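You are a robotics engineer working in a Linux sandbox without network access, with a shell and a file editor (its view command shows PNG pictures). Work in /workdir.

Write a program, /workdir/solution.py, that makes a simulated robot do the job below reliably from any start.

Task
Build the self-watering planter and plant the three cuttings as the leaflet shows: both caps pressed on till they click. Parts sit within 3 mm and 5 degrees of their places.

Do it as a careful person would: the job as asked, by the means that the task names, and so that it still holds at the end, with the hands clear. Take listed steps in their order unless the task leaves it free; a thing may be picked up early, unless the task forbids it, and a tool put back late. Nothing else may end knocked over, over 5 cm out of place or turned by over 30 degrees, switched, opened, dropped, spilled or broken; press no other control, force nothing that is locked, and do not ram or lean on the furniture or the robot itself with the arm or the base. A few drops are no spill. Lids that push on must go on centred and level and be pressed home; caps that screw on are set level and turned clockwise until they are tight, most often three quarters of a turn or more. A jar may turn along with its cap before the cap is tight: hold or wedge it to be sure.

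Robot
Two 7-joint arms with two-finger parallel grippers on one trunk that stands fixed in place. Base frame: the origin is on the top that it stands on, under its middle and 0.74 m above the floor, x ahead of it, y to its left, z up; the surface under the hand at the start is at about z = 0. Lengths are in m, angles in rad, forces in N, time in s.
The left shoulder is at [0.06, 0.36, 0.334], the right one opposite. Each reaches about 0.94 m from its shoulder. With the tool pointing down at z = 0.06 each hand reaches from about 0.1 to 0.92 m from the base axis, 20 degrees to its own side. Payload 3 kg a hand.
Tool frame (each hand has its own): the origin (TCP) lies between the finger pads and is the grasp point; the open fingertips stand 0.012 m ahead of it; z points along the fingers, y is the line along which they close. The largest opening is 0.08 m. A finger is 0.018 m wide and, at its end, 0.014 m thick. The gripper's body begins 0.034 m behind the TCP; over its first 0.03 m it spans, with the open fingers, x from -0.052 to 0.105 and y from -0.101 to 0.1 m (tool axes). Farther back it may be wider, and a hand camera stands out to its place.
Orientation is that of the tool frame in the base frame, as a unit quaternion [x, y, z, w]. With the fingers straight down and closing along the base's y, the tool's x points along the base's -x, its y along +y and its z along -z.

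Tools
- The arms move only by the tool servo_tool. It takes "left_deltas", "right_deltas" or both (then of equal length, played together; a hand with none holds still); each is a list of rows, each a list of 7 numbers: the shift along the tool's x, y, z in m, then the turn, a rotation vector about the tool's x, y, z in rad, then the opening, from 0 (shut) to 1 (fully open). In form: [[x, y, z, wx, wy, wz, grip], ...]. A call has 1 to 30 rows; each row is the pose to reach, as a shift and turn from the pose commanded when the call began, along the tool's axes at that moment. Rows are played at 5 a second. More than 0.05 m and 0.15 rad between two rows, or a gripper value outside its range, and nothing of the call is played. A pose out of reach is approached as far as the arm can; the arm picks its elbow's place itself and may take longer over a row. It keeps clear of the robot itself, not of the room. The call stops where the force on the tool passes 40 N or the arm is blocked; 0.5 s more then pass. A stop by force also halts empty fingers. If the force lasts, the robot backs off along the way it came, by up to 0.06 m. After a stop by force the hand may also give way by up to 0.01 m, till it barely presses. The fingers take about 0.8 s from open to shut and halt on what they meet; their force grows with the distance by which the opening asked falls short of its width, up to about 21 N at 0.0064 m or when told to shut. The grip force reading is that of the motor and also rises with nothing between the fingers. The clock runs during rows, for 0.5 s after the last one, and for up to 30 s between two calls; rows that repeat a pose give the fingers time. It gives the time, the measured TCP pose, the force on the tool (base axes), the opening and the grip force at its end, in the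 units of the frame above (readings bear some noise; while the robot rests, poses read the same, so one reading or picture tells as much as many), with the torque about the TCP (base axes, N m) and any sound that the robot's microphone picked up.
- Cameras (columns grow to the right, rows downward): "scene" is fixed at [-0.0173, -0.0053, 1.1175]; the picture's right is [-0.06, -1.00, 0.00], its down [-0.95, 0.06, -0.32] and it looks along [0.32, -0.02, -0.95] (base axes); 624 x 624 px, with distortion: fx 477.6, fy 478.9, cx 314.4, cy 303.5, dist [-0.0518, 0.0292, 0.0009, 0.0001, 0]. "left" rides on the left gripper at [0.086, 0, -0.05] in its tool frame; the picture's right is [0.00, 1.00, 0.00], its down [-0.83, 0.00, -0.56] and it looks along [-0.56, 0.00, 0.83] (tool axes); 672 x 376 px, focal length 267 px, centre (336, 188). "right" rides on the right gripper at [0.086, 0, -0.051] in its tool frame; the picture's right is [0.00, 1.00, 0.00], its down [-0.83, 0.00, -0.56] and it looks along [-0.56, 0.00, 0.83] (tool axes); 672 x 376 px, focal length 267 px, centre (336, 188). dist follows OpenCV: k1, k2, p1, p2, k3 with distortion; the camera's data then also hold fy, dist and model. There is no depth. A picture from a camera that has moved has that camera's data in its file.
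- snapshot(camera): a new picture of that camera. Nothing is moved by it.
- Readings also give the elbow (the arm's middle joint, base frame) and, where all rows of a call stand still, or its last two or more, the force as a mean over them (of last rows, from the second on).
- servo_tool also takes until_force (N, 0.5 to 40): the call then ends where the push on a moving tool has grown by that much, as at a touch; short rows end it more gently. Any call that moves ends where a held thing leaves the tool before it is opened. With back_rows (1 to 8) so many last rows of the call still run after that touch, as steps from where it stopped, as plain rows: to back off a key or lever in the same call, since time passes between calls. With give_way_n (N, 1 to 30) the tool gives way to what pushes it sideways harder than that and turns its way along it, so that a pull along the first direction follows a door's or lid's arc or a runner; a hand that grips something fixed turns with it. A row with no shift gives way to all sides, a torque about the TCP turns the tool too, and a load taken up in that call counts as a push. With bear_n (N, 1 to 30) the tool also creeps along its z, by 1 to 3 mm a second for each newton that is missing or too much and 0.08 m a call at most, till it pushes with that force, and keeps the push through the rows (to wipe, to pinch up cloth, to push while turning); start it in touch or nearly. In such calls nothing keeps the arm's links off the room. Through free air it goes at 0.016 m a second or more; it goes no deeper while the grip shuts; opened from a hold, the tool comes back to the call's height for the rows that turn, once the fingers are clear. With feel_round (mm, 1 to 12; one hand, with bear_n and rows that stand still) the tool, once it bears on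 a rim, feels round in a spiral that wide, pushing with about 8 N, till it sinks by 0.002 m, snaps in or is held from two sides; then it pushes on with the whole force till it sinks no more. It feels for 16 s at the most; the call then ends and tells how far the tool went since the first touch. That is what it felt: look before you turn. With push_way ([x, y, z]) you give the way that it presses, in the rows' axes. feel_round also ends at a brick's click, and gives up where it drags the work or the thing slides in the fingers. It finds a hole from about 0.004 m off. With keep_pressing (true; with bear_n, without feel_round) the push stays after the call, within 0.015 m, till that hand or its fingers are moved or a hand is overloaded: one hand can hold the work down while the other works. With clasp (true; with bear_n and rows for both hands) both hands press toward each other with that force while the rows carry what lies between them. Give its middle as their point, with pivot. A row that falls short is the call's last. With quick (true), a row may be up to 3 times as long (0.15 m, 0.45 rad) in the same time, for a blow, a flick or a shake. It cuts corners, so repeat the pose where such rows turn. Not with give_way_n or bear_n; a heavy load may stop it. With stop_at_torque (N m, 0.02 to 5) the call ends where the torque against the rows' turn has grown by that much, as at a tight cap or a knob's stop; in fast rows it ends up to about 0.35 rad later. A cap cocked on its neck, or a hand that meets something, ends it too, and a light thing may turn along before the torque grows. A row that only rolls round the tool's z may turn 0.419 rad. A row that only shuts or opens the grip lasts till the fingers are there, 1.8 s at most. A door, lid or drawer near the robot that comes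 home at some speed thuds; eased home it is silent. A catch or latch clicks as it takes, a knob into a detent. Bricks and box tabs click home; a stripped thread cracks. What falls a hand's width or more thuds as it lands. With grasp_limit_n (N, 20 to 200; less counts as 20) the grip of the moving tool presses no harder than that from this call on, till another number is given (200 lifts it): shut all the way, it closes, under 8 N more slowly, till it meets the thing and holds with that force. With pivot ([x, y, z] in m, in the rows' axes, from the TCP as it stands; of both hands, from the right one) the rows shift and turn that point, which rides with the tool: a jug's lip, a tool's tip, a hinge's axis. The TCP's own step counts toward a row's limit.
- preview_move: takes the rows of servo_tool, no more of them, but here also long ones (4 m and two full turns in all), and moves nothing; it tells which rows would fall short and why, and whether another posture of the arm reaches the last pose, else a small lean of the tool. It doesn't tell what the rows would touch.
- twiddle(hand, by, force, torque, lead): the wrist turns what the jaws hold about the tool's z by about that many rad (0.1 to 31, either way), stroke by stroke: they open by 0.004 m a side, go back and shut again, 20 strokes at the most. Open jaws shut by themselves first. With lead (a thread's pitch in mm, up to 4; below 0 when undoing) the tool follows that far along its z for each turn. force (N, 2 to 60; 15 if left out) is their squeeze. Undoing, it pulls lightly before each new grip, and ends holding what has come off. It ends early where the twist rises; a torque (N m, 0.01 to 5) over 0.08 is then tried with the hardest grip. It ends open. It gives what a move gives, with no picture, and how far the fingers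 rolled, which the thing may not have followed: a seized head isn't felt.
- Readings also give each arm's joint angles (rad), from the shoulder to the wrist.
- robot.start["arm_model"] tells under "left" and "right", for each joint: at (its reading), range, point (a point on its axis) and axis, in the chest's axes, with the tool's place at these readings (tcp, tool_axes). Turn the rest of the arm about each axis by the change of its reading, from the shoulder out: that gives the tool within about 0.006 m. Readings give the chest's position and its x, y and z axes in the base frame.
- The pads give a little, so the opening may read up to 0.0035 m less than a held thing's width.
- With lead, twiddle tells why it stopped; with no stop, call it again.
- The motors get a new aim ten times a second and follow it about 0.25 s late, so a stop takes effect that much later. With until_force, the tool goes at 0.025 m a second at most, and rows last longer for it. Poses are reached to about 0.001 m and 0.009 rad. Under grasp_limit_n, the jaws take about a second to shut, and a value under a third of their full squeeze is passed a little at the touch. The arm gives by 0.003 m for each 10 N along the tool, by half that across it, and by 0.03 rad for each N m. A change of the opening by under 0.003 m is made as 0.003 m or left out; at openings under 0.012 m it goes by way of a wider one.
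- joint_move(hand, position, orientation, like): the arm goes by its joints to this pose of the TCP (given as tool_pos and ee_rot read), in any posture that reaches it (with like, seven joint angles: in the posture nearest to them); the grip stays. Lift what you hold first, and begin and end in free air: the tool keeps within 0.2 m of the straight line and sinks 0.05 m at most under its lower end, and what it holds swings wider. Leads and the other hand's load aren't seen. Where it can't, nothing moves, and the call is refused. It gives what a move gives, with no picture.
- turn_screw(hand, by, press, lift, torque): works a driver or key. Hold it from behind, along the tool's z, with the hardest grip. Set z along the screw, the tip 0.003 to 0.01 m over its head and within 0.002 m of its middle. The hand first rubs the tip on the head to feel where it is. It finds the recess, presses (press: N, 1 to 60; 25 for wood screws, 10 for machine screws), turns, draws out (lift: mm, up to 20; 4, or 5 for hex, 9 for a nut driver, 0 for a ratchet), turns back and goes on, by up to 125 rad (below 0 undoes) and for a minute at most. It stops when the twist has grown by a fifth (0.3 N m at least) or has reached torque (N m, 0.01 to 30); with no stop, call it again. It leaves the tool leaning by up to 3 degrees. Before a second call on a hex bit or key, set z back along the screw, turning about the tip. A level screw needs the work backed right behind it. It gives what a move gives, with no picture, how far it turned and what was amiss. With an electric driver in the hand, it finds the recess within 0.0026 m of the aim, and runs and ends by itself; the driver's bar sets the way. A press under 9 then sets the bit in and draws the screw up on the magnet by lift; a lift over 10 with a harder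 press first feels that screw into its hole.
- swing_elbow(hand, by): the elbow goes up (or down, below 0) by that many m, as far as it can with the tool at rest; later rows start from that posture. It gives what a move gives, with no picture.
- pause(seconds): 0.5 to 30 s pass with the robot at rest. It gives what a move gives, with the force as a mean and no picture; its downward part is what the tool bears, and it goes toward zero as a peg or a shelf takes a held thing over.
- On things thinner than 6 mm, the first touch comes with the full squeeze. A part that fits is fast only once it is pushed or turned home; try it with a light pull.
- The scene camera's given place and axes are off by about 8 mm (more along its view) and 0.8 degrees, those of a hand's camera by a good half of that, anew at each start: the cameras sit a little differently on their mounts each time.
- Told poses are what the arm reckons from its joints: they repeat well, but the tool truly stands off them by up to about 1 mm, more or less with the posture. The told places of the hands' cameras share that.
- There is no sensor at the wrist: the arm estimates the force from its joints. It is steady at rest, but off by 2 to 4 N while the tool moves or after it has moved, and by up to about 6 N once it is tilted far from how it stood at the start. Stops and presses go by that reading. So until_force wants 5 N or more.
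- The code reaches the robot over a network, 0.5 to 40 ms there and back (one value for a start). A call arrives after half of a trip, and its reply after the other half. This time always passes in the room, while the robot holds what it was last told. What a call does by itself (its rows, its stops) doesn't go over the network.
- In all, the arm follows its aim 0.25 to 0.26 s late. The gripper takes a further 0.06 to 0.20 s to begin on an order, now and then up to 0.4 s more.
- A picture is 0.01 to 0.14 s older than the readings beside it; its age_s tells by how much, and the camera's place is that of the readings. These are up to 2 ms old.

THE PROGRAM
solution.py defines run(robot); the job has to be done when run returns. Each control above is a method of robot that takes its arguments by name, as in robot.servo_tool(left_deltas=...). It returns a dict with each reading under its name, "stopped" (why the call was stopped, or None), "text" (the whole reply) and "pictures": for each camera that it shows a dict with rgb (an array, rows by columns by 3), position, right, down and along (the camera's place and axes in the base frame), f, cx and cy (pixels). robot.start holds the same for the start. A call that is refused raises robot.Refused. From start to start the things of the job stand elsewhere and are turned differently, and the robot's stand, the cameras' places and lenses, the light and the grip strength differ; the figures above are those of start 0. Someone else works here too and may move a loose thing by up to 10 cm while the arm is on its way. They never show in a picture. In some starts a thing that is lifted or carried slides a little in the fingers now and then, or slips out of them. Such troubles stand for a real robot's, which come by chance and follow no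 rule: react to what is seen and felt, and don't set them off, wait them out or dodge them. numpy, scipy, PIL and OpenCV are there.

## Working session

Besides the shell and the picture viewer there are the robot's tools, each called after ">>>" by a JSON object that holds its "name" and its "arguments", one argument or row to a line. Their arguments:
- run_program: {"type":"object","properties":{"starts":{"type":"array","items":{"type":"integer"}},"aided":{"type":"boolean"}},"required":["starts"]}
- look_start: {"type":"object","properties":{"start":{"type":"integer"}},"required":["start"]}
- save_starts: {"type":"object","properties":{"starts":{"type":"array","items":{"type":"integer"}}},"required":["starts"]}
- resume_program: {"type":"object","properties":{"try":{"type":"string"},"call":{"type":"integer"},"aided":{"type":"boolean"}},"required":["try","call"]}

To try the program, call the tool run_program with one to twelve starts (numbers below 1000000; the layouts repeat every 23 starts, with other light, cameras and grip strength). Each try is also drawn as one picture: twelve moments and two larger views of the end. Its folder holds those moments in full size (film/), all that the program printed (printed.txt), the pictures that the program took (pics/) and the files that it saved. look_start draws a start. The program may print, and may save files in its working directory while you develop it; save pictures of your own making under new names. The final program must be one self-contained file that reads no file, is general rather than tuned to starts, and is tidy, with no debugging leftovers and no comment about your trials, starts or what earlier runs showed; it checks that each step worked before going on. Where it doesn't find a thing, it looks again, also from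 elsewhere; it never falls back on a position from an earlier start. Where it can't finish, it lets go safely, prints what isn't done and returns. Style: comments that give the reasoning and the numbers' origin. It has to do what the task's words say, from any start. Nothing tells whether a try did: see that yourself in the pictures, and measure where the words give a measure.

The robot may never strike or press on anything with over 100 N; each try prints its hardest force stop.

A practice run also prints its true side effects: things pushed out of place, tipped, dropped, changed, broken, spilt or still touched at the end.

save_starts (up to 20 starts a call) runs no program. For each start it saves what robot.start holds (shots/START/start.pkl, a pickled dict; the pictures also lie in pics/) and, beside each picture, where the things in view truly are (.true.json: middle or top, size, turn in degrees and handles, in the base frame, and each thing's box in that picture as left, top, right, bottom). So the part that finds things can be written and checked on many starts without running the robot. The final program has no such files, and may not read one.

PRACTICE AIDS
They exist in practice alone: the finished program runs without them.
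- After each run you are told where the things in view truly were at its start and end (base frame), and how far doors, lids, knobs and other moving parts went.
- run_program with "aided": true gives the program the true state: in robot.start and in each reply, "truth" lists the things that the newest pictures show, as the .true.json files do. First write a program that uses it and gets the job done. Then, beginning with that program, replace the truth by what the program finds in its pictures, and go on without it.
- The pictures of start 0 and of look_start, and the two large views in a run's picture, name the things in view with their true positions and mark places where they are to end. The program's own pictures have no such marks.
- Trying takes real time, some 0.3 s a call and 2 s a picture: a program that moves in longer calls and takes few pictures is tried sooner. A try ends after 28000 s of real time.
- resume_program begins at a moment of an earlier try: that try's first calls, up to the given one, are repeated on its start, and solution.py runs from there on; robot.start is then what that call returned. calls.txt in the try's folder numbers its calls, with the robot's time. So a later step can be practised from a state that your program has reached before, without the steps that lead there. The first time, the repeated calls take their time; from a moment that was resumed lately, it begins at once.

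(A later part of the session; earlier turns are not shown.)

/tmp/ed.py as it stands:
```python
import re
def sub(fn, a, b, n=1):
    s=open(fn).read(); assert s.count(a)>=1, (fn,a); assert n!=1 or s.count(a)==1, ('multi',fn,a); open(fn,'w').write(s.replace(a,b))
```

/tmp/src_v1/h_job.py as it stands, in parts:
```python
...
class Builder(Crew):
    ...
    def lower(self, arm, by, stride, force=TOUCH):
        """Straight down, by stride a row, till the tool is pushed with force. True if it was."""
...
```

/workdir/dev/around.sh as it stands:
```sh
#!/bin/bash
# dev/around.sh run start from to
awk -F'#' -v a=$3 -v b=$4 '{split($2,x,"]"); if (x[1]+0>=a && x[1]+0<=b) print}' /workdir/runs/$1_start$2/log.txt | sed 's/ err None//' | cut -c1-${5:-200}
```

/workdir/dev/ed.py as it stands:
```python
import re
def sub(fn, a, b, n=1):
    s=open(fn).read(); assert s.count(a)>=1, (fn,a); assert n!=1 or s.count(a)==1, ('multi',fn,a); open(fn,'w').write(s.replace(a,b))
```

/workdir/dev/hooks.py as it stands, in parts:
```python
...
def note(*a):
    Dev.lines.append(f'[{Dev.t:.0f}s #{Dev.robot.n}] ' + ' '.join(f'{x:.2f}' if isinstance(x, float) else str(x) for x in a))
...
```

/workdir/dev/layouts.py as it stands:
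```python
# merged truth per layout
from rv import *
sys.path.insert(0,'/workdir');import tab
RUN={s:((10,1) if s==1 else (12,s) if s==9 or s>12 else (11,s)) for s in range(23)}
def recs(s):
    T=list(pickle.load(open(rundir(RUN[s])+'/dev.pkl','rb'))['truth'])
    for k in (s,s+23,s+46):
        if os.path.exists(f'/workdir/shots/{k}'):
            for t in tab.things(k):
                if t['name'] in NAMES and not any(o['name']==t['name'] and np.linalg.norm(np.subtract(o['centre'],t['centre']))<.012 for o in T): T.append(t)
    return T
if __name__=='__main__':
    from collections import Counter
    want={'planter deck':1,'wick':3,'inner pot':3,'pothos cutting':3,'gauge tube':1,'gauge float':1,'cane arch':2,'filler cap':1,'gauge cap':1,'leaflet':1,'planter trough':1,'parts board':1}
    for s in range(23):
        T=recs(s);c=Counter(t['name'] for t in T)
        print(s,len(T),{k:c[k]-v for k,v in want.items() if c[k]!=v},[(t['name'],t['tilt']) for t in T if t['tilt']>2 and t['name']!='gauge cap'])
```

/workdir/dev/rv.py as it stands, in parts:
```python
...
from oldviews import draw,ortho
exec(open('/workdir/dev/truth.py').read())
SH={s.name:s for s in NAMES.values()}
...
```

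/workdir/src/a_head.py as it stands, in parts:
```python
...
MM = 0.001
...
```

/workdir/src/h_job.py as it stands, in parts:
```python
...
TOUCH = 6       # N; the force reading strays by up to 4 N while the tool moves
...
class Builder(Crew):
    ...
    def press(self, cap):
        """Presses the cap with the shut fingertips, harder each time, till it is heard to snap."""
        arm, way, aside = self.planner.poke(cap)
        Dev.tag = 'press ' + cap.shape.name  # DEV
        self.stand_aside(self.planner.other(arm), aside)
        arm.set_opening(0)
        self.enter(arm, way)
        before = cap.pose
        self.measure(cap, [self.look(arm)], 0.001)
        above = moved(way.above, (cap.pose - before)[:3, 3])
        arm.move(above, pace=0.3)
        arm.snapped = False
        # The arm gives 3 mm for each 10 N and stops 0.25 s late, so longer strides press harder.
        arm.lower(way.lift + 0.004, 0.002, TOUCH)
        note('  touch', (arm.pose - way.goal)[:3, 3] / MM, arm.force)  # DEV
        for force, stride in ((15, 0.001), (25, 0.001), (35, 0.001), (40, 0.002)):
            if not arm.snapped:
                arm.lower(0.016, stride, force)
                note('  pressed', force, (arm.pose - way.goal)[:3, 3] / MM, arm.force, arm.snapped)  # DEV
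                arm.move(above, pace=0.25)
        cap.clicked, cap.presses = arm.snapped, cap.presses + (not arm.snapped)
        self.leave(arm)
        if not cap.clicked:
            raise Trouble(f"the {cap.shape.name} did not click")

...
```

```bash
cd /workdir && dev/around.sh 034 208 974 987 260; sed -n 974,987p runs/034_start208/calls.txt; grep -n "def press" -A26 src/h_job.py | grep -n "lower\|above"; sed -n 1,200p dev/r_run.py | head -20; ls dev
```

```text
[1622s #975]   measure gauge cap 0.84 100 0.6875579 [-1.1 -0.  -0.1]
[1626s #977]   touch [-0.9  0.6 -0.5] [ 3.4 -2.8  2.5]
[1629s #978]   pressed 15 [-1.   1.  -0.5] [ 2.3 -1.4  2.2] False
[1634s #980]   pressed 25 [-0.9  0.8 -0.9] [ 0.  -2.8 13.6] False
[1638s #982]   pressed 35 [-0.   0.9 -1.5] [-1.4 -2.5 22.4] False
[1642s #984] SOUND servo_tool heard: snap stops so far: 1, the hardest at 44 N
[1642s #984]   pressed 40 [-0.9  0.8 -2.2] [ 1.1 -4.9 30.2] True
[1646s #987] PLAN cane arch left [415.2 -82.8  92.5] g 0 p43y90 p43y-90 0.44 True
974 1622.3 s servo_tool
975 1622.3 s snapshot
976 1624.1 s servo_tool
977 1626.3 s servo_tool
978 1628.6 s servo_tool
979 1629.7 s servo_tool
980 1633.5 s servo_tool
981 1634.6 s servo_tool
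982 1638.3 s servo_tool
983 1639.5 s servo_tool
984 1641.6 s servo_tool
985 1642.9 s servo_tool
986 1644.1 s servo_tool
987 1645.6 s servo_tool
10:307-        above = moved(way.above, (cap.pose - before)[:3, 3])
11:308-        arm.move(above, pace=0.3)
14:311-        arm.lower(way.lift + 0.004, 0.002, TOUCH)
18:315-                arm.lower(0.016, stride, force)
20:317-                arm.move(above, pace=0.25)
_run = run
def run(robot):
    t0 = time.process_time()
    try: _run(Spy(robot))
    except Exception: note(traceback.format_exc()); print(Dev.lines[-1][-900:])
    note('cpu', time.process_time() - t0, 'MB', Dev.mem()); dump()
around.sh
base.py
cal8.pkl
cal8b.pkl
closeup.py
colstat.py
crops.py
drops.sh
e1.py
e2.py
e3.py
e4.py
e5.py
ed.py
fit_leaf.py
fromrun.py
hooks.py
kin.py
layouts.py
leafvol.py
lg
load.py
m1.py
m2.py
m3.py
m4.py
m5.py
m6.py
mon.sh
mont.py
offjob.py
offline.py
old_g_crew.txt
old_h_job.txt
oldviews.py
r_drop.py
r_fault.py
r_map.py
r_probe.py
r_probe2.py
r_rock.py
r_run.py
r_survey.py
resid.py
resid2.py
resid3.py
rv.py
shorts.py
show.py
slides.py
study.py
t1.py
t2.py
t_cal.py
t_cal2.py
t_cal3.py
t_drop.py
t_find.py
t_find0.py
t_fing.py
t_ghost.py
t_guide.py
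t_mouth.py
t_mouth0.py
t_mouth2.py
t_survey.py
trace.py
truth.py
vis0.py
why.py
why2.py
```

```bash
cd /workdir && cat > /tmp/x.py <<'E'
import sys; sys.path.insert(0,'/workdir/dev')
from ed import sub
sub('/workdir/src/h_job.py','''        # The arm gives 3 mm for each 10 N and stops 0.25 s late, so longer strides press harder.
''','''        # The arm gives by up to 12 mm at 40 N. It stops 0.25 s late, so longer strides press harder still.
''')
sub('/workdir/src/h_job.py','''arm.lower(0.016, stride, force)''','''arm.lower(way.lift + 0.012, stride, force)''')
E
./py /tmp/x.py && grep -n "def press" -A27 src/h_job.py
```

```text
298:    def press(self, cap):
299-        """Presses the cap with the shut fingertips, harder each time, till it is heard to snap."""
300-        arm, way, aside = self.planner.poke(cap)
301-        Dev.tag = 'press ' + cap.shape.name  # DEV
302-        self.stand_aside(self.planner.other(arm), aside)
303-        arm.set_opening(0)
304-        self.enter(arm, way)
305-        before = cap.pose
306-        self.measure(cap, [self.look(arm)], 0.001)
307-        above = moved(way.above, (cap.pose - before)[:3, 3])
308-        arm.move(above, pace=0.3)
309-        arm.snapped = False
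310-        # The arm gives by up to 12 mm at 40 N. It stops 0.25 s late, so longer strides press harder still.
311-        arm.lower(way.lift + 0.004, 0.002, TOUCH)
312-        note('  touch', (arm.pose - way.goal)[:3, 3] / MM, arm.force)  # DEV
313-        for force, stride in ((15, 0.001), (25, 0.001), (35, 0.001), (40, 0.002)):
314-            if not arm.snapped:
315-                arm.lower(way.lift + 0.012, stride, force)
316-                note('  pressed', force, (arm.pose - way.goal)[:3, 3] / MM, arm.force, arm.snapped)  # DEV
317-                arm.move(above, pace=0.25)
318-        cap.clicked, cap.presses = arm.snapped, cap.presses + (not arm.snapped)
319-        self.leave(arm)
320-        if not cap.clicked:
321-            raise Trouble(f"the {cap.shape.name} did not click")
322-
323-    # -- when something has gone wrong
324-
325-    def set_aside(self, arm, skip=0):
```

```bash
cd /workdir && cat > /tmp/x.py <<'E'
import sys; sys.path.insert(0,'/workdir/dev')
from ed import sub
sub('/workdir/src/h_job.py','''        arm.lower(way.lift + 0.004, 0.002, TOUCH)
        note('  touch', (arm.pose - way.goal)[:3, 3] / MM, arm.force)  # DEV
''','')
E
./py /tmp/x.py && ./build dev/r_run.py && du -sh runs && df -h /workdir | tail -1
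```

```text
2606 solution.py
6.8G	runs
/dev/vda        252G  8.4G   73G  11% /
```

>>> {"name": "run_program", "arguments": {
  "starts": [215,216,217,218,219,220,221,222]
}}

```text
start 215: the program ran to its end; ended at 1391 s after 888 calls; force stops 0; side effects: none; picture: runs/035_start215/film.png
truly, at the start (base frame, m): planter deck middle [0.471, 0.332, 0.018], turned 177.0 degrees; wick middle [0.147, -0.511, 0.018], turned 115.0 degrees; inner pot middle [0.416, 0.12, 0.02], turned -2.0 degrees; pothos cutting middle [0.504, -0.385, 0.06], turned -121.0 degrees; wick middle [0.178, -0.315, 0.018], turned 18.0 degrees; inner pot middle [0.178, -0.053, 0.02], turned -179.0 degrees; pothos cutting middle [0.321, -0.346, 0.065], turned -5.0 degrees; wick middle [0.472, -0.217, 0.018], turned 141.0 degrees; inner pot middle [0.428, -0.155, 0.02], turned -87.0 degrees; pothos cutting middle [0.276, -0.528, 0.06], turned -169.0 degrees; gauge tube middle [0.086, -0.183, 0.048], turned -6.0 degrees; gauge float middle [0.235, -0.39, 0.058], turned -90.0 degrees; cane arch middle [0.415, -0.282, 0.092], turned -90.0 degrees; cane arch middle [0.415, -0.407, 0.092], turned -90.0 degrees; filler cap middle [0.187, 0.187, 0.01], turned -135.0 degrees; gauge cap middle [0.365, 0.449, 0.015], turned -69.0 degrees
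truly, at the end (base frame, m): planter deck middle [0.295, 0.0, 0.071], turned -90.0 degrees; inner pot middle [0.287, 0.114, 0.06], turned -10.0 degrees; pothos cutting middle [0.286, 0.022, 0.104], turned -90.0 degrees; inner pot middle [0.287, 0.025, 0.06], turned -58.0 degrees; pothos cutting middle [0.286, 0.114, 0.104], turned -90.0 degrees; inner pot middle [0.287, -0.065, 0.06], turned -110.0 degrees; pothos cutting middle [0.286, -0.065, 0.104], turned -90.0 degrees; gauge tube middle [0.267, -0.14, 0.056], turned -45.0 degrees; gauge float middle [0.267, -0.14, 0.065], turned -127.0 degrees; cane arch middle [0.341, 0.105, 0.152], turned -90.0 degrees; cane arch middle [0.341, -0.035, 0.152], turned -90.0 degrees; filler cap middle [0.322, -0.14, 0.077], turned -175.0 degrees; gauge cap middle [0.267, -0.14, 0.114], turned 19.0 degrees
The planter is built and planted.

start 216: the program ran to its end; ended at 1948 s after 1161 calls; force stops 7, the hardest at 42 N; side effects: planter dome is still touched; picture: runs/035_start216/film.png
truly, at the start (base frame, m): planter deck middle [0.267, 0.208, 0.018], turned 5.0 degrees; inner pot middle [0.429, 0.045, 0.02], turned 109.0 degrees; pothos cutting middle [0.449, -0.445, 0.06], turned 91.0 degrees; wick middle [0.455, -0.544, 0.018], turned 55.0 degrees; inner pot middle [0.434, -0.054, 0.02], turned -18.0 degrees; wick middle [0.101, -0.242, 0.018], turned 147.0 degrees; inner pot middle [0.38, -0.207, 0.02], turned 85.0 degrees; pothos cutting middle [0.323, -0.624, 0.06], turned -57.0 degrees; cane arch middle [0.365, -0.382, 0.092], turned -90.0 degrees; cane arch middle [0.365, -0.507, 0.092], turned -90.0 degrees; filler cap middle [0.201, 0.336, 0.01], turned 166.0 degrees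; gauge cap middle [0.282, 0.336, 0.015], turned 128.0 degrees; leaflet middle [0.599, -0.188, 0.133], turned -89.0 degrees; parts board middle [0.28, -0.445, 0.015], turned -90.0 degrees
truly, at the end (base frame, m): planter deck middle [0.245, -0.101, 0.071], turned -90.0 degrees; inner pot middle [0.238, 0.015, 0.06], turned 136.0 degrees; pothos cutting middle [0.449, -0.445, 0.06], turned 91.0 degrees; pothos cutting middle [0.365, 0.2, 0.06], turned 76.0 degrees; pothos cutting middle [0.323, -0.624, 0.06], turned -57.0 degrees; gauge tube middle [0.218, -0.241, 0.056], turned 56.0 degrees; gauge float middle [0.218, -0.242, 0.064], turned -3.0 degrees; cane arch middle [0.365, -0.383, 0.092], turned -90.0 degrees; cane arch middle [0.365, -0.508, 0.092], turned -90.0 degrees; filler cap middle [0.273, -0.241, 0.077], turned -150.0 degrees; gauge cap middle [0.217, -0.238, 0.136], turned 69.0 degrees; planter trough middle [0.245, -0.1, 0.03], turned -90.0 degrees; parts board middle [0.28, -0.445, 0.015], turned -90.0 degrees; leaflet middle [0.599, -0.188, 0.133], turned -89.0 degrees
Trouble: the gauge tube does not go into its place.
Trouble: something is not where it was.
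Trouble: the left hand was stopped: stopped in row 4 (left hand): the force on the tool passed its limit at 42 N (the readings are from after the stop); the commanded pose is now the measured one.
Trouble: the right hand was stopped: stopped in row 3 (right hand): the force on the tool passed its limit at 42 N (the readings are from after the stop); the commanded pose is now the measured one.
Trouble: the right hand was stopped: stopped in row 4 (right hand): the force on the tool passed its limit at 42 N (the readings are from after the stop); the commanded pose is now the measured one.
Trouble: the gauge cap does not go into its place.
Trouble: the left hand was stopped: stopped in row 4 (left hand): the force on the tool passed its limit at 42 N (the readings are from after the stop); the commanded pose is now the measured one.
Trouble: the right hand was stopped: stopped in row 4 (right hand): the force on the tool passed its limit at 42 N (the readings are from after the stop); the commanded pose is now the measured one.
Trouble: dev cap on troubles.
 line 2598, in _trouble
    if Dev.troubles > Dev.most_troubles: raise RuntimeError('dev cap on troubles')
                                         ^^^^^^^^^^^^^^^^^^^^^^^^^^^^^^^^^^^^^^^^^
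RuntimeError: dev cap on troubles

During handling of the above exception, another exception occurred:

Traceback (most recent call last):
  File "solution.py", line 2604, in run
    try: _run(Spy(robot))
         ~~~~^^^^^^^^^^^^
  File "solution.py", line 2527, in run
    builder.report(trouble)
    ~~~~~~~~~~~~~~^^^^^^^^^
  File "solution.py", line 2421, in report
    note('TROUBLE', trouble); Dev.trouble()  # DEV
                              ~~~~~~~~~~~^^
  File "solution.py", line 2598, in _trouble
    if Dev.troubles > Dev.most_troubles: raise RuntimeError('dev cap on troubles')
                                         ^^^^^^^^^^^^^^^^^^^^^^^^^^^^^^^^^^^^^^^^^
RuntimeError: dev cap on troubles

start 217: the program ran to its end; ended at 1425 s after 915 calls; force stops 0; side effects: none; picture: runs/035_start217/film.png
truly, at the start (base frame, m): planter deck middle [0.296, 0.505, 0.018], turned 171.0 degrees; wick middle [0.138, -0.114, 0.018], turned -28.0 degrees; inner pot middle [0.181, 0.271, 0.02], turned -84.0 degrees; pothos cutting middle [0.453, 0.108, 0.06], turned 175.0 degrees; wick middle [0.305, -0.299, 0.018], turned 81.0 degrees; inner pot middle [0.411, 0.363, 0.02], turned 9.0 degrees; pothos cutting middle [0.163, 0.098, 0.06], turned -27.0 degrees; wick middle [0.486, -0.04, 0.018], turned 157.0 degrees; inner pot middle [0.436, 0.253, 0.02], turned 113.0 degrees; pothos cutting middle [0.539, -0.292, 0.06], turned -4.0 degrees; gauge tube middle [0.428, 0.05, 0.048], turned 154.0 degrees; gauge float middle [0.197, -0.181, 0.058], turned -92.0 degrees; cane arch middle [0.38, -0.08, 0.092], turned -92.0 degrees; cane arch middle [0.376, -0.205, 0.092], turned -92.0 degrees; filler cap middle [0.15, 0.67, 0.01], turned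 90.0 degrees; gauge cap middle [0.372, 0.64, 0.015], turned -134.0 degrees
truly, at the end (base frame, m): planter deck middle [0.295, 0.201, 0.071], turned -90.0 degrees; inner pot middle [0.286, 0.225, 0.06], turned -165.0 degrees; pothos cutting middle [0.286, 0.224, 0.104], turned -90.0 degrees; inner pot middle [0.285, 0.135, 0.06], turned -75.0 degrees; pothos cutting middle [0.287, 0.314, 0.104], turned -91.0 degrees; wick middle [0.287, 0.315, 0.026], turned -98.0 degrees; inner pot middle [0.288, 0.316, 0.06], turned 107.0 degrees; pothos cutting middle [0.286, 0.133, 0.104], turned -90.0 degrees; gauge tube middle [0.266, 0.061, 0.056], turned 171.0 degrees; gauge float middle [0.266, 0.062, 0.065], turned -167.0 degrees; cane arch middle [0.34, 0.306, 0.152], turned 90.0 degrees; cane arch middle [0.341, 0.166, 0.152], turned -90.0 degrees; filler cap middle [0.322, 0.061, 0.078], turned -66.0 degrees; gauge cap middle [0.266, 0.061, 0.114], turned -104.0 degrees
Trouble: a part slipped out of the left hand.
The planter is built and planted.

start 218: the program ran to its end; ended at 1274 s after 815 calls; force stops 1, the hardest at 40 N; side effects: none; picture: runs/035_start218/film.png
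truly, at the start (base frame, m): planter deck middle [0.42, 0.405, 0.018], turned 2.0 degrees; wick middle [0.335, -0.448, 0.018], turned -128.0 degrees; inner pot middle [0.175, 0.042, 0.02], turned -42.0 degrees; pothos cutting middle [0.057, -0.211, 0.06], turned -64.0 degrees; wick middle [0.431, -0.025, 0.018], turned 76.0 degrees; inner pot middle [0.425, 0.052, 0.02], turned 12.0 degrees; pothos cutting middle [0.584, -0.313, 0.06], turned 101.0 degrees; wick middle [0.4, -0.425, 0.018], turned 79.0 degrees; inner pot middle [0.499, -0.085, 0.02], turned 171.0 degrees; pothos cutting middle [0.322, -0.33, 0.065], turned 10.0 degrees; gauge tube middle [0.505, -0.23, 0.048], turned -138.0 degrees; gauge float middle [0.235, -0.29, 0.058], turned -90.0 degrees; cane arch middle [0.415, -0.183, 0.092], turned -90.0 degrees; cane arch middle [0.415, -0.308, 0.092], turned -90.0 degrees; filler cap middle [0.411, 0.257, 0.01], turned 14.0 degrees; leaflet middle [0.653, 0.012, 0.133], turned -92.0 degrees
truly, at the end (base frame, m): planter deck middle [0.296, 0.101, 0.071], turned -90.0 degrees; inner pot middle [0.288, 0.217, 0.06], turned 11.0 degrees; pothos cutting middle [0.287, 0.034, 0.104], turned -89.0 degrees; inner pot middle [0.288, 0.126, 0.06], turned 122.0 degrees; pothos cutting middle [0.288, 0.125, 0.104], turned -90.0 degrees; inner pot middle [0.289, 0.036, 0.06], turned -68.0 degrees; pothos cutting middle [0.287, 0.215, 0.104], turned -90.0 degrees; gauge tube middle [0.267, -0.039, 0.056], turned 77.0 degrees; cane arch middle [0.342, 0.206, 0.152], turned -90.0 degrees; cane arch middle [0.342, 0.066, 0.152], turned -90.0 degrees; filler cap middle [0.324, -0.039, 0.077], turned -6.0 degrees; gauge cap middle [0.267, -0.039, 0.114],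 turned 1.0 degrees
The planter is built and planted.

start 219: the program ran to its end; ended at 1441 s after 875 calls; force stops 0; side effects: none; picture: runs/035_start219/film.png
truly, at the start (base frame, m): planter deck middle [0.543, 0.412, 0.018], turned 72.0 degrees; wick middle [0.494, -0.19, 0.018], turned 94.0 degrees; inner pot middle [0.413, 0.136, 0.02], turned 47.0 degrees; pothos cutting middle [0.513, -0.381, 0.06], turned -124.0 degrees; wick middle [0.511, -0.145, 0.018], turned 81.0 degrees; inner pot middle [0.449, 0.044, 0.02], turned -97.0 degrees; pothos cutting middle [0.442, -0.117, 0.06], turned -61.0 degrees; wick middle [0.256, -0.195, 0.017], turned 103.0 degrees; inner pot middle [0.133, -0.033, 0.02], turned -47.0 degrees; pothos cutting middle [0.311, -0.49, 0.06], turned 133.0 degrees; gauge tube middle [0.153, -0.248, 0.048], turned -10.0 degrees; gauge float middle [0.235, -0.39, 0.058], turned -90.0 degrees; cane arch middle [0.415, -0.282, 0.092], turned -90.0 degrees; cane arch middle [0.415, -0.407, 0.092], turned -90.0 degrees; filler cap middle [0.201, 0.421, 0.01], turned 136.0 degrees; gauge cap middle [0.188, 0.124, 0.015], turned 59.0 degrees
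truly, at the end (base frame, m): planter deck middle [0.293, 0.0, 0.071], turned -89.0 degrees; inner pot middle [0.285, 0.116, 0.06], turned -39.0 degrees; pothos cutting middle [0.285, 0.024, 0.104], turned -89.0 degrees; inner pot middle [0.286, -0.064, 0.06], turned 157.0 degrees; pothos cutting middle [0.283, 0.114, 0.104], turned -89.0 degrees; inner pot middle [0.285, 0.025, 0.06], turned -147.0 degrees; pothos cutting middle [0.285, -0.066, 0.104], turned -88.0 degrees; gauge tube middle [0.267, -0.14, 0.056], turned -136.0 degrees; cane arch middle [0.338, 0.105, 0.152], turned -89.0 degrees; cane arch middle [0.343, -0.034, 0.153], turned -89.0 degrees; filler cap middle [0.323, -0.139, 0.077], turned -54.0 degrees; gauge cap middle [0.267, -0.14, 0.114], turned -23.0 degrees
The planter is built and planted.

start 220: the program ran to its end; ended at 1235 s after 799 calls; force stops 0; side effects: none; picture: runs/035_start220/film.png
truly, at the start (base frame, m): planter deck middle [0.316, 0.409, 0.018], turned 7.0 degrees; wick middle [0.137, 0.114, 0.018], turned -69.0 degrees; inner pot middle [0.417, 0.272, 0.02], turned 60.0 degrees; pothos cutting middle [0.321, -0.161, 0.065], turned -20.0 degrees; wick middle [0.189, -0.076, 0.018], turned 165.0 degrees; inner pot middle [0.459, 0.142, 0.02], turned -114.0 degrees; pothos cutting middle [0.087, -0.149, 0.06], turned 136.0 degrees; wick middle [0.118, -0.246, 0.018], turned -86.0 degrees; inner pot middle [0.471, 0.007, 0.02], turned 131.0 degrees; pothos cutting middle [0.52, -0.189, 0.06], turned 87.0 degrees; gauge tube middle [0.304, -0.416, 0.048], turned 53.0 degrees; gauge float middle [0.235, -0.29, 0.058], turned -90.0 degrees; cane arch middle [0.415, -0.183, 0.092],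 turned -90.0 degrees; cane arch middle [0.415, -0.308, 0.092], turned -90.0 degrees; filler cap middle [0.335, 0.572, 0.01], turned -152.0 degrees; gauge cap middle [0.075, 0.171, 0.015], turned -71.0 degrees
truly, at the end (base frame, m): planter deck middle [0.295, 0.1, 0.071], turned -90.0 degrees; inner pot middle [0.286, 0.216, 0.06], turned -6.0 degrees; pothos cutting middle [0.287, 0.215, 0.104], turned -90.0 degrees; inner pot middle [0.287, 0.126, 0.06], turned -168.0 degrees; pothos cutting middle [0.288, 0.033, 0.104], turned -90.0 degrees; wick middle [0.288, 0.035, 0.026], turned -145.0 degrees; inner pot middle [0.288, 0.035, 0.06], turned -156.0 degrees; pothos cutting middle [0.286, 0.124, 0.104], turned -89.0 degrees; gauge tube middle [0.268, -0.04, 0.056], turned -59.0 degrees; gauge float middle [0.268, -0.041, 0.065], turned -50.0 degrees; cane arch middle [0.341, 0.205, 0.152], turned -90.0 degrees; cane arch middle [0.341, 0.065, 0.152], turned -90.0 degrees; filler cap middle [0.324, -0.04, 0.077], turned 145.0 degrees; gauge cap middle [0.268, -0.04, 0.114], turned 118.0 degrees
The planter is built and planted.

start 221: the program ran to its end; ended at 1323 s after 805 calls; force stops 0; side effects: none; picture: runs/035_start221/film.png
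truly, at the start (base frame, m): planter deck middle [0.323, 0.431, 0.018], turned -10.0 degrees; inner pot middle [0.455, 0.263, 0.02], turned 178.0 degrees; pothos cutting middle [0.074, -0.152, 0.06], turned -73.0 degrees; wick middle [0.603, -0.277, 0.018], turned 158.0 degrees; inner pot middle [0.416, 0.124, 0.02], turned -166.0 degrees; pothos cutting middle [0.524, -0.218, 0.06], turned -110.0 degrees; wick middle [0.106, -0.03, 0.018], turned 138.0 degrees; inner pot middle [0.466, 0.031, 0.02], turned -51.0 degrees; pothos cutting middle [0.416, -0.064, 0.06], turned -179.0 degrees; cane arch middle [0.421, -0.169, 0.092], turned -90.0 degrees; cane arch middle [0.421, -0.294, 0.092], turned -90.0 degrees; filler cap middle [0.284, 0.63, 0.01], turned -115.0 degrees; gauge cap middle [0.194, 0.591, 0.015], turned -20.0 degrees; leaflet middle [0.647, 0.073, 0.133], turned -90.0 degrees; parts board middle [0.336, -0.232, 0.015], turned -90.0 degrees; planter trough middle [0.295, 0.1, 0.03], turned -90.0 degrees
truly, at the end (base frame, m): planter deck middle [0.294, 0.1, 0.071], turned -90.0 degrees; inner pot middle [0.287, 0.036, 0.06], turned 137.0 degrees; pothos cutting middle [0.287, 0.033, 0.104], turned -89.0 degrees; inner pot middle [0.287, 0.215, 0.06], turned -151.0 degrees; pothos cutting middle [0.287, 0.124, 0.104], turned -90.0 degrees; inner pot middle [0.287, 0.125, 0.06], turned -56.0 degrees; pothos cutting middle [0.286, 0.215, 0.104], turned -90.0 degrees; gauge tube middle [0.267, -0.04, 0.056], turned -103.0 degrees; gauge float middle [0.267, -0.04, 0.065], turned -2.0 degrees; cane arch middle [0.34, 0.205, 0.152], turned -90.0 degrees; cane arch middle [0.34, 0.065, 0.152], turned -90.0 degrees; filler cap middle [0.323, -0.04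, 0.077], turned -121.0 degrees; gauge cap middle [0.267, -0.04, 0.114], turned -48.0 degrees
The planter is built and planted.

start 222: the program ran to its end; ended at 1437 s after 893 calls; force stops 0; side effects: none; picture: runs/035_start222/film.png
truly, at the start (base frame, m): planter deck middle [0.483, 0.095, 0.018], turned -172.0 degrees; wick middle [0.198, -0.238, 0.018], turned 33.0 degrees; inner pot middle [0.453, -0.043, 0.02], turned 106.0 degrees; pothos cutting middle [0.23, -0.74, 0.06], turned -142.0 degrees; wick middle [0.441, -0.369, 0.018], turned 106.0 degrees; inner pot middle [0.242, 0.039, 0.02], turned 30.0 degrees; pothos cutting middle [0.122, -0.644, 0.06], turned 59.0 degrees; wick middle [0.172, -0.424, 0.018], turned 84.0 degrees; inner pot middle [0.472, -0.299, 0.02], turned 166.0 degrees; pothos cutting middle [0.501, -0.728, 0.06], turned 10.0 degrees; gauge tube middle [0.129, -0.508, 0.048], turned 40.0 degrees; gauge float middle [0.256, -0.586, 0.058], turned -86.0 degrees; cane arch middle [0.429, -0.467, 0.092], turned -86.0 degrees; cane arch middle [0.437, -0.591, 0.092], turned -86.0 degrees; filler cap middle [0.244, 0.326, 0.01], turned 179.0 degrees; gauge cap middle [0.134, 0.124, 0.015], turned 111.0 degrees
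truly, at the end (base frame, m): planter deck middle [0.295, -0.201, 0.071], turned -90.0 degrees; inner pot middle [0.287, -0.175, 0.06], turned 165.0 degrees; pothos cutting middle [0.287, -0.266, 0.104], turned -90.0 degrees; inner pot middle [0.286, -0.085, 0.06], turned -9.0 degrees; pothos cutting middle [0.285, -0.088, 0.104], turned -90.0 degrees; inner pot middle [0.287, -0.266, 0.06], turned 168.0 degrees; pothos cutting middle [0.286, -0.177, 0.104], turned -90.0 degrees; gauge tube middle [0.268, -0.34, 0.056], turned 34.0 degrees; gauge float middle [0.268, -0.341, 0.065], turned -70.0 degrees; cane arch middle [0.341, -0.096, 0.152], turned 90.0 degrees; cane arch middle [0.341, -0.236, 0.152], turned -90.0 degrees; filler cap middle [0.324, -0.341, 0.077], turned -131.0 degrees; gauge cap middle [0.268, -0.34, 0.114], turned -83.0 degrees
Trouble: something is not where it was.
The planter is built and planted.
```

```bash
cd /workdir; grep "PLAN\|TROUBLE\|STOP\|inspect\|\] find \|felt\|fed\|MISSED\|SHORT" runs/035_start216/log.txt | awk '/PLAN/{p=1} p' | sed 's/ None//; s/(the readings.*//' | cut -c1-170 | head -90
```

```text
[262s #189] PLAN wick left [ 75.6 -90.2  18. ] g 0 p25y-10 p25y-106 1.36 True
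[305s #217]   fed True [-0.6  0.3 -0.6] [1.  0.1 1.8]
[313s #222] PLAN wick right [ 456.2 -543.7   18. ] g 0 p12y-56 p12y73 0.35 True
[366s #250]   fed True [ 0.6  0.4 11.3] [0.9 0.  1.5]
[370s #251] STOP servo_tool stopped in row 3 (right hand): it sank and bears again, or is held from two sides; the commanded pose is now the measured one
[370s #251]   felt [-0.6 -0.3  0.1] [1.4 0.4 3. ]
[378s #256] PLAN wick left [ 102.9 -240.9   18. ] g 0 p-28y-113 p-28y-96 7.09 True
[436s #282]   fed True [ 0.6 -1.4 -0.4] [-0.7 -0.7 -0.2]
[444s #287] PLAN deck left [268.6 209.7  18. ] g 0 p26y-85 p26y-180 0.24 True
[484s #315]   fed True [ 0.2 -0.1  0.5] [ 0.7  0.7 -0.7]
[491s #320] PLAN filler cap right [202.7 338.1  10. ] g 0 p-28y142 p-28y-171 1.62 True
[536s #349]   fed True [0.2 0.4 9.6] [-2.  -2.3  1.8]
[540s #350] STOP servo_tool stopped in row 3 (right hand): it sank and bears again, or is held from two sides; the commanded pose is now the measured one
[540s #350]   felt [ 0.6 -0.6  1.1] [-0.5 -0.6  4.6]
[578s #371] PLAN pot left [431.   46.2  20. ] g 0 p2y-168 p2y-141 0.22 True
[616s #396]   fed True [ 0.3 -0.2  0.1] [ 0.5 -0.7  0.7]
[623s #401] PLAN pot left [ 381.2 -206.4   20. ] g 0 p9y-12 p9y-72 0.47 True
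[661s #427]   fed True [ 0.2 -0.5  0.1] [-0.1 -0.6  1. ]
[668s #432] PLAN pot left [435.7 -52.8  20. ] g 0 p2y0 p2y-76 0.25 True
[700s #454]   fed True [ 0.3 -0.5  0.1] [ 0.9 -0.2  0.8]
[707s #459] PLAN cutting right [   2.6 -564.6   60. ] g 0 p38y-95 p38y-102 0.40 [366. 199.   0.]
[776s #491]   fed True [-0.5  0.8  1.7] [-0.7 -1.8  0.7]
[783s #496] PLAN gauge tube right [  96.8 -495.4   47.5] g 1 p48y-80 p48y31 2.98 True
[850s #525]   fed True [-0.4 -0.4 57.2] [-1.9  0.8  2.5]
[867s #526]   felt [ 0.3 -1.6 53.7] [-1.2  4.4  9.4]
[873s #533]   fed True [-1.3 -1.5 55.2] [-0.7  0.1  3.5]
[890s #534]   felt [ 1.1  0.6 52.1] [-3.5  1.1  9.3]
[896s #541]   fed True [-0.5 -0.8 56.1] [-1.   1.1  3.7]
[913s #542]   felt [-2.2 -1.9 52.7] [ 0.7 -0.1 12.3]
[914s #544] TROUBLE the gauge tube does not go into its place
[928s #555]   fed True [-0.5  0.7  1. ] [-0.2  0.9  4. ]
[967s #584] inspect deck 5 [246. -99.  71.] 2.01/0.52@246,-99,70/0 1.66/0.34@246,-99,70/0
[998s #607] inspect gauge tube 5 [486. 131.  48.] 2.32/0.70@485,131,47/0 2.10/0.59@485,131,47/0
[998s #607] PLAN gauge tube left [486.  131.4  47.5] g 0 p-0y178 p-0y-171 0.39 True
[1039s #633]   fed True [-0.1 -0.1  0.5] [-0.3 -0.6  0.7]
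[1047s #638] PLAN gauge float right [ 186.1 -489.3   57.5] g 0 p50y-43 p50y40 1.61 True
[1102s #666]   fed True [1.  0.1 0.5] [-1.1  0.5  4.5]
[1111s #671] PLAN gauge cap right [282.4 337.3  15.4] g 0 p-2y127 p-2y83 2.45 [503.7 120.1  16. ]
[1162s #696]   fed True [-0.2 -0.1  1. ] [-0.1 -0.5  3. ]
[1169s #701] PLAN gauge cap left [505.3 138.6  15.4] g 0 p47y83 p-44y152 1.21 True
[1186s #712]   MISSED gauge cap [504.5 138.7  15.4]
[1186s #712] TROUBLE something is not where it was
[1210s #732] find gauge cap [574. 222.  15.] False 1.66/0.39@574,222,15/89 1.55/0.39@573,222,15/91
[1252s #764] inspect gauge cap 7 [572. 222.  15.] 1.28/0.42@572,222,15/89 1.26/0.42@573,221,15/89
[1252s #764] PLAN gauge cap left [572.2 222.2  15. ] g 0 p-26y-24 p64y63 1.36 True
[1295s #792]   fed True [ 0.6 -2.9 19.2] [-0.3  0.5  4.3]
[1312s #793]   felt [-2.5 -3.1 19.2] [-0.1 -1.2  8.7]
[1317s #799] STOP servo_tool stopped in row 4 (left hand): the force on the tool passed its limit at 42 N 
[1317s #799] TROUBLE the left hand was stopped: stopped in row 4 (left hand): the force on the tool passed its limit at 42 N 
[1342s #813]   fed True [-0.2 -0.7  0.1] [0.6 0.  0.3]
[1388s #849] inspect gauge cap 7 [569. 215.  15.] 1.46/0.44@569,215,15/89 1.45/0.44@571,214,14/89
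[1388s #849] PLAN gauge cap right [569.5 215.5  15.2] g 0 p-21y-24 p69y49 1.75 True
[1430s #875] STOP servo_tool stopped in row 3 (right hand): the force on the tool passed its limit at 42 N 
[1430s #875] TROUBLE the right hand was stopped: stopped in row 3 (right hand): the force on the tool passed its limit at 42 N 
[1451s #887]   fed True [-0.6  0.4  0.1] [-0.2 -1.   1.2]
[1502s #925] inspect gauge cap 7 [568. 215.  15.] 1.29/0.42@567,215,15/90 1.19/0.42@569,214,15/90
[1502s #925] PLAN gauge cap right [567.8 215.4  15. ] g 0 p38y156 p-53y179 2.36 True
[1541s #949] STOP servo_tool stopped in row 4 (right hand): the force on the tool passed its limit at 42 N 
[1541s #949] TROUBLE the right hand was stopped: stopped in row 4 (right hand): the force on the tool passed its limit at 42 N 
[1561s #961]   fed True [0.1 0.7 4.2] [-0.5  0.   4.3]
[1578s #962]   felt [-0.4 -2.1  4.2] [4.2 1.5 9.2]
[1583s #969]   fed True [-0.   0.   4.4] [-0.2 -0.4  3.4]
[1600s #970]   felt [-1.6  4.2  4.2] [-2.7 -1.8  8.6]
[1606s #977]   fed True [1.2 1.2 4.5] [-1.1  0.5  4.3]
[1623s #978]   felt [-1.6  2.3  4.2] [ 0.7 -6.4 12.3]
[1624s #980] TROUBLE the gauge cap does not go into its place
[1637s #991]   fed True [-0.   0.3  4.1] [ 0.8 -0.5  4.1]
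[1654s #992]   felt [-1.1  3.1  2.3] [ 0.7 -5.8 10.8]
[1712s #1035] inspect gauge cap 7 [483. 261.  15.] 1.20/0.44@483,260,15/89 1.11/0.44@484,260,15/89
[1712s #1035] PLAN gauge cap left [483.3 260.7  15.2] g 0 p-29y-28 p62y26 1.53 True
[1762s #1065]   fed True [ 1.6 -2.4 18.1] [-0.7 -0.9  2.9]
[1779s #1066]   felt [-0.6 -1.7 17.7] [-0.3 -0.8  8.3]
[1785s #1073]   fed True [ 0.8 -3.7 24.6] [-0.3 -1.4  3.1]
[1802s #1074]   felt [ 1.  -1.2 24.6] [-1.1 -1.6  6.3]
[1807s #1080] STOP servo_tool stopped in row 4 (left hand): the force on the tool passed its limit at 42 N 
[1807s #1080] TROUBLE the left hand was stopped: stopped in row 4 (left hand): the force on the tool passed its limit at 42 N 
[1834s #1094]   fed True [-0.   0.1  4.2] [-1.9 -0.4  6. ]
[1851s #1095]   felt [-3.4 -1.3  3.6] [ 3.3 -4.7  6.9]
[1910s #1138] inspect gauge cap 7 [480. 260.  15.] 1.37/0.43@480,259,15/89 1.29/0.43@481,258,15/88
[1910s #1138] PLAN gauge cap right [480.4 259.6  15.1] g 0 p-27y-28 p64y84 1.81 True
[1948s #1161] STOP servo_tool stopped in row 4 (right hand): the force on the tool passed its limit at 42 N 
[1948s #1161] TROUBLE the right hand was stopped: stopped in row 4 (right hand): the force on the tool passed its limit at 42 N 
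    note('TROUBLE', trouble); Dev.trouble()  # DEV
[1948s #1161] TROUBLE dev cap on troubles
    note('TROUBLE', trouble); Dev.trouble()  # DEV
    note('TROUBLE', trouble); Dev.trouble()  # DEV
```

View /workdir/runs/035_start216/film.png

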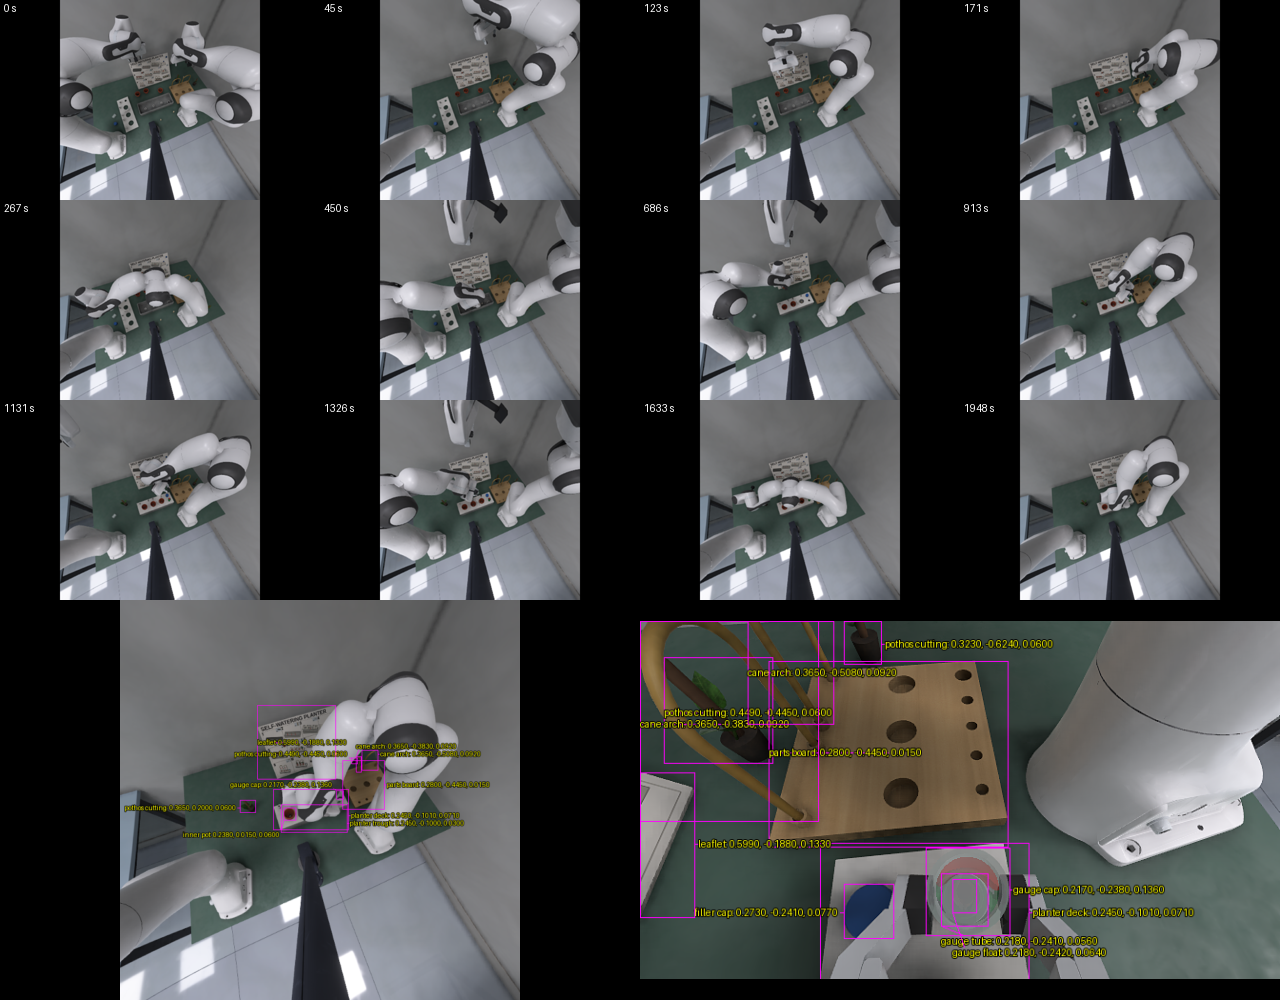

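```bash
cd /workdir && export OMP_NUM_THREADS=1 && cat dev/t_mouth2.py | head -50; grep "inspect gauge cap" runs/035_start216/log.txt runs/034*/log.txt runs/035*/log.txt | sed 's/ None//' | cut -c1-150; sed -n 1,60p dev/offline.py
```

```text
from rv import *
R=[(16,1),(16,11),(16,12),(16,20),(16,22),(16,4),(16,9),(17,12),(17,14),(17,15),(17,2),(17,7),(17,9)]
for r in R:
    V,A,T=run_views(r,['inspect gauge cap'],err=True);V=V[:5]
    rec=[t for v in V for t in v.e['truth'] or [] if t['name']=='gauge cap']
    t=thing_of(rec[0]);others=[o for o in V[0].things if o.shape is not GAUGE_CAP]
    res=[]
    for tw in twins_of(GAUGE_CAP,t.pose):
        c=Thing(GAUGE_CAP,tw);sup=settle(c,V,others);res+=[sup,3*mouth_shown(c,V,others)]
    f=find(GAUGE_CAP,V,others,np.array([[-.1,-1],[.777,1]]),t.middle[:2]+[[-.055],[.055]],np.random.default_rng(0))
    print(r,np.round(res,2),f and (f.pose[:3,2]@t.pose[:3,2]).round(2), f and ((f.middle-t.middle)/MM).round(1))
runs/035_start216/log.txt:[262s #189] inspect gauge cap 7 [282. 337.  15.] 1.69/0.47@282,337,15/91 1.36/0.47@283,335,15/90
runs/035_start216/log.txt:[1252s #764] inspect gauge cap 7 [572. 222.  15.] 1.28/0.42@572,222,15/89 1.26/0.42@573,221,15/89
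runs/035_start216/log.txt:[1388s #849] inspect gauge cap 7 [569. 215.  15.] 1.46/0.44@569,215,15/89 1.45/0.44@571,214,14/89
runs/035_start216/log.txt:[1502s #925] inspect gauge cap 7 [568. 215.  15.] 1.29/0.42@567,215,15/90 1.19/0.42@569,214,15/90
runs/035_start216/log.txt:[1712s #1035] inspect gauge cap 7 [483. 261.  15.] 1.20/0.44@483,260,15/89 1.11/0.44@484,260,15/89
runs/035_start216/log.txt:[1910s #1138] inspect gauge cap 7 [480. 260.  15.] 1.37/0.43@480,259,15/89 1.29/0.43@481,258,15/88
runs/034_start207/log.txt:[262s #184] inspect gauge cap 7 [396. 521.  15.] 1.81/0.41@396,520,15/89 1.43/0.41@396,518,15/90
runs/034_start208/log.txt:[252s #181] inspect gauge cap 5  None
runs/034_start208/log.txt:[360s #268] inspect gauge cap 6 [119. 546.  15.] 1.69/0.43@118,546,15/89 1.40/0.43@118,545,15/90
runs/034_start209/log.txt:[240s #177] inspect gauge cap 7 [190. 630.  15.] 1.95/0.46@190,630,15/90 1.59/0.46@191,629,15/89
runs/034_start210/log.txt:[238s #174] inspect gauge cap 7 [508. 304.  15.] 1.45/0.45@508,303,15/90 1.32/0.45@506,304,15/89
runs/034_start211/log.txt:[227s #169] inspect gauge cap 7 [358. 584.  15.] 1.96/0.42@357,583,14/90 1.38/0.42@358,582,15/89
runs/034_start212/log.txt:[276s #203] inspect gauge cap 7 [435. 175.  15.] 1.71/0.38@435,174,15/89 1.34/0.38@436,175,15/89
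runs/034_start213/log.txt:[275s #188] inspect gauge cap 7 [325. 618.  15.] 1.71/0.43@324,618,15/89 1.31/0.43@325,619,15/89
runs/034_start214/log.txt:[264s #193] inspect gauge cap 7 [421. 561.  16.] 1.43/0.37@421,560,15/87 1.26/0.37@421,562,15/88
runs/035_start215/log.txt:[263s #186] inspect gauge cap 5  None
runs/035_start215/log.txt:[397s #285] inspect gauge cap 7 [448. 451.  15.] 1.93/0.44@448,450,14/90 1.74/0.44@448,448,15/89
runs/035_start216/log.txt:[262s #189] inspect gauge cap 7 [282. 337.  15.] 1.69/0.47@282,337,15/91 1.36/0.47@283,335,15/90
runs/035_start216/log.txt:[1252s #764] inspect gauge cap 7 [572. 222.  15.] 1.28/0.42@572,222,15/89 1.26/0.42@573,221,15/89
runs/035_start216/log.txt:[1388s #849] inspect gauge cap 7 [569. 215.  15.] 1.46/0.44@569,215,15/89 1.45/0.44@571,214,14/89
runs/035_start216/log.txt:[1502s #925] inspect gauge cap 7 [568. 215.  15.] 1.29/0.42@567,215,15/90 1.19/0.42@569,214,15/90
runs/035_start216/log.txt:[1712s #1035] inspect gauge cap 7 [483. 261.  15.] 1.20/0.44@483,260,15/89 1.11/0.44@484,260,15/89
runs/035_start216/log.txt:[1910s #1138] inspect gauge cap 7 [480. 260.  15.] 1.37/0.43@480,259,15/89 1.29/0.43@481,258,15/88
runs/035_start217/log.txt:[249s #183] inspect gauge cap 7 [372. 640.  15.] 1.66/0.42@372,639,15/90 1.38/0.42@372,640,15/88
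runs/035_start218/log.txt:[327s #225] inspect gauge cap 7 [324. 558.  15.] 1.85/0.44@323,558,15/89 1.43/0.44@325,557,15/89
runs/035_start219/log.txt:[291s #214] inspect gauge cap 7 [189. 125.  15.] 1.77/0.41@188,125,15/90 1.34/0.41@187,123,15/90
runs/035_start220/log.txt:[256s #184] inspect gauge cap 7 [ 75. 171.  15.] 1.58/0.47@75,171,15/89 1.40/0.47@74,172,15/88
runs/035_start221/log.txt:[268s #182] inspect gauge cap 7 [195. 591.  15.] 1.64/0.42@194,591,15/90 1.33/0.42@192,592,15/89
runs/035_start222/log.txt:[268s #190] inspect gauge cap 7 [134. 124.  15.] 2.02/0.47@133,124,15/89 1.55/0.47@134,122,15/88
from layouts import *
class FR: pass
def world(s):
    T=[thing_of(t) for t in recs(s)]
    has=lambda sh:[t for t in T if t.shape is sh]
    A=has(ARCH)
    if not has(BOARD):
        p=A[0].pose.copy();p[:3,3]=(A[0].pose[:3,3]+A[1].pose[:3,3])/2*[1,1,0];T.append(Thing(BOARD,p@pose_of([0,-.085,0])))
    yt=round((has(BOARD)[0].pose[1,3]+.345)/.1)*.1
    if not has(TROUGH): T.append(Thing(TROUGH,pose_of([.245 if s==9 else .295,yt,0])@turn(z=-90*DEG)))
    if not has(LEAFLET): T.append(Thing(LEAFLET,pose_of([.665,yt-.03,0])@turn(z=-90*DEG)))
    r=FR();r.start=pickle.load(open(f'/workdir/shots/{s}/start.pkl','rb'))
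    arms=[Arm(r,'left'),Arm(r,'right')];P=Planner(arms);P.things=T
    P.table=np.array([[-.1,yt-.645],[.727 if s==9 else .777,yt+.665]]);P.fence=P.table+[[-.35,-.15],[.025,.15]]
    for a in arms:a.joints=P.rest(a)
    return P
def pit(w): return round(np.degrees(np.arccos(-w.goal[2,2]))*np.sign(w.goal[2,0]+1e-9))
def desc(m): return m and f"{m.arm.side[0]}{pit(m.pick)}/{pit(m.put)}g{m.thing.shape.grips.index(m.grip)}={m.cost:.1f}"
if __name__=='__main__':
  for a in sys.argv[1:]:
    s,x,y=map(int,a.split(','));P=world(s);t=min(P.things,key=lambda t:np.linalg.norm(t.middle[:2]-np.array([x,y])*MM));out=[]
    for k in range(3): t0=time.time();m=P.transfer(t);out+=[desc(m),f'{time.time()-t0:.1f}s']
    print(a,t.shape.name,*out,flush=True)
```

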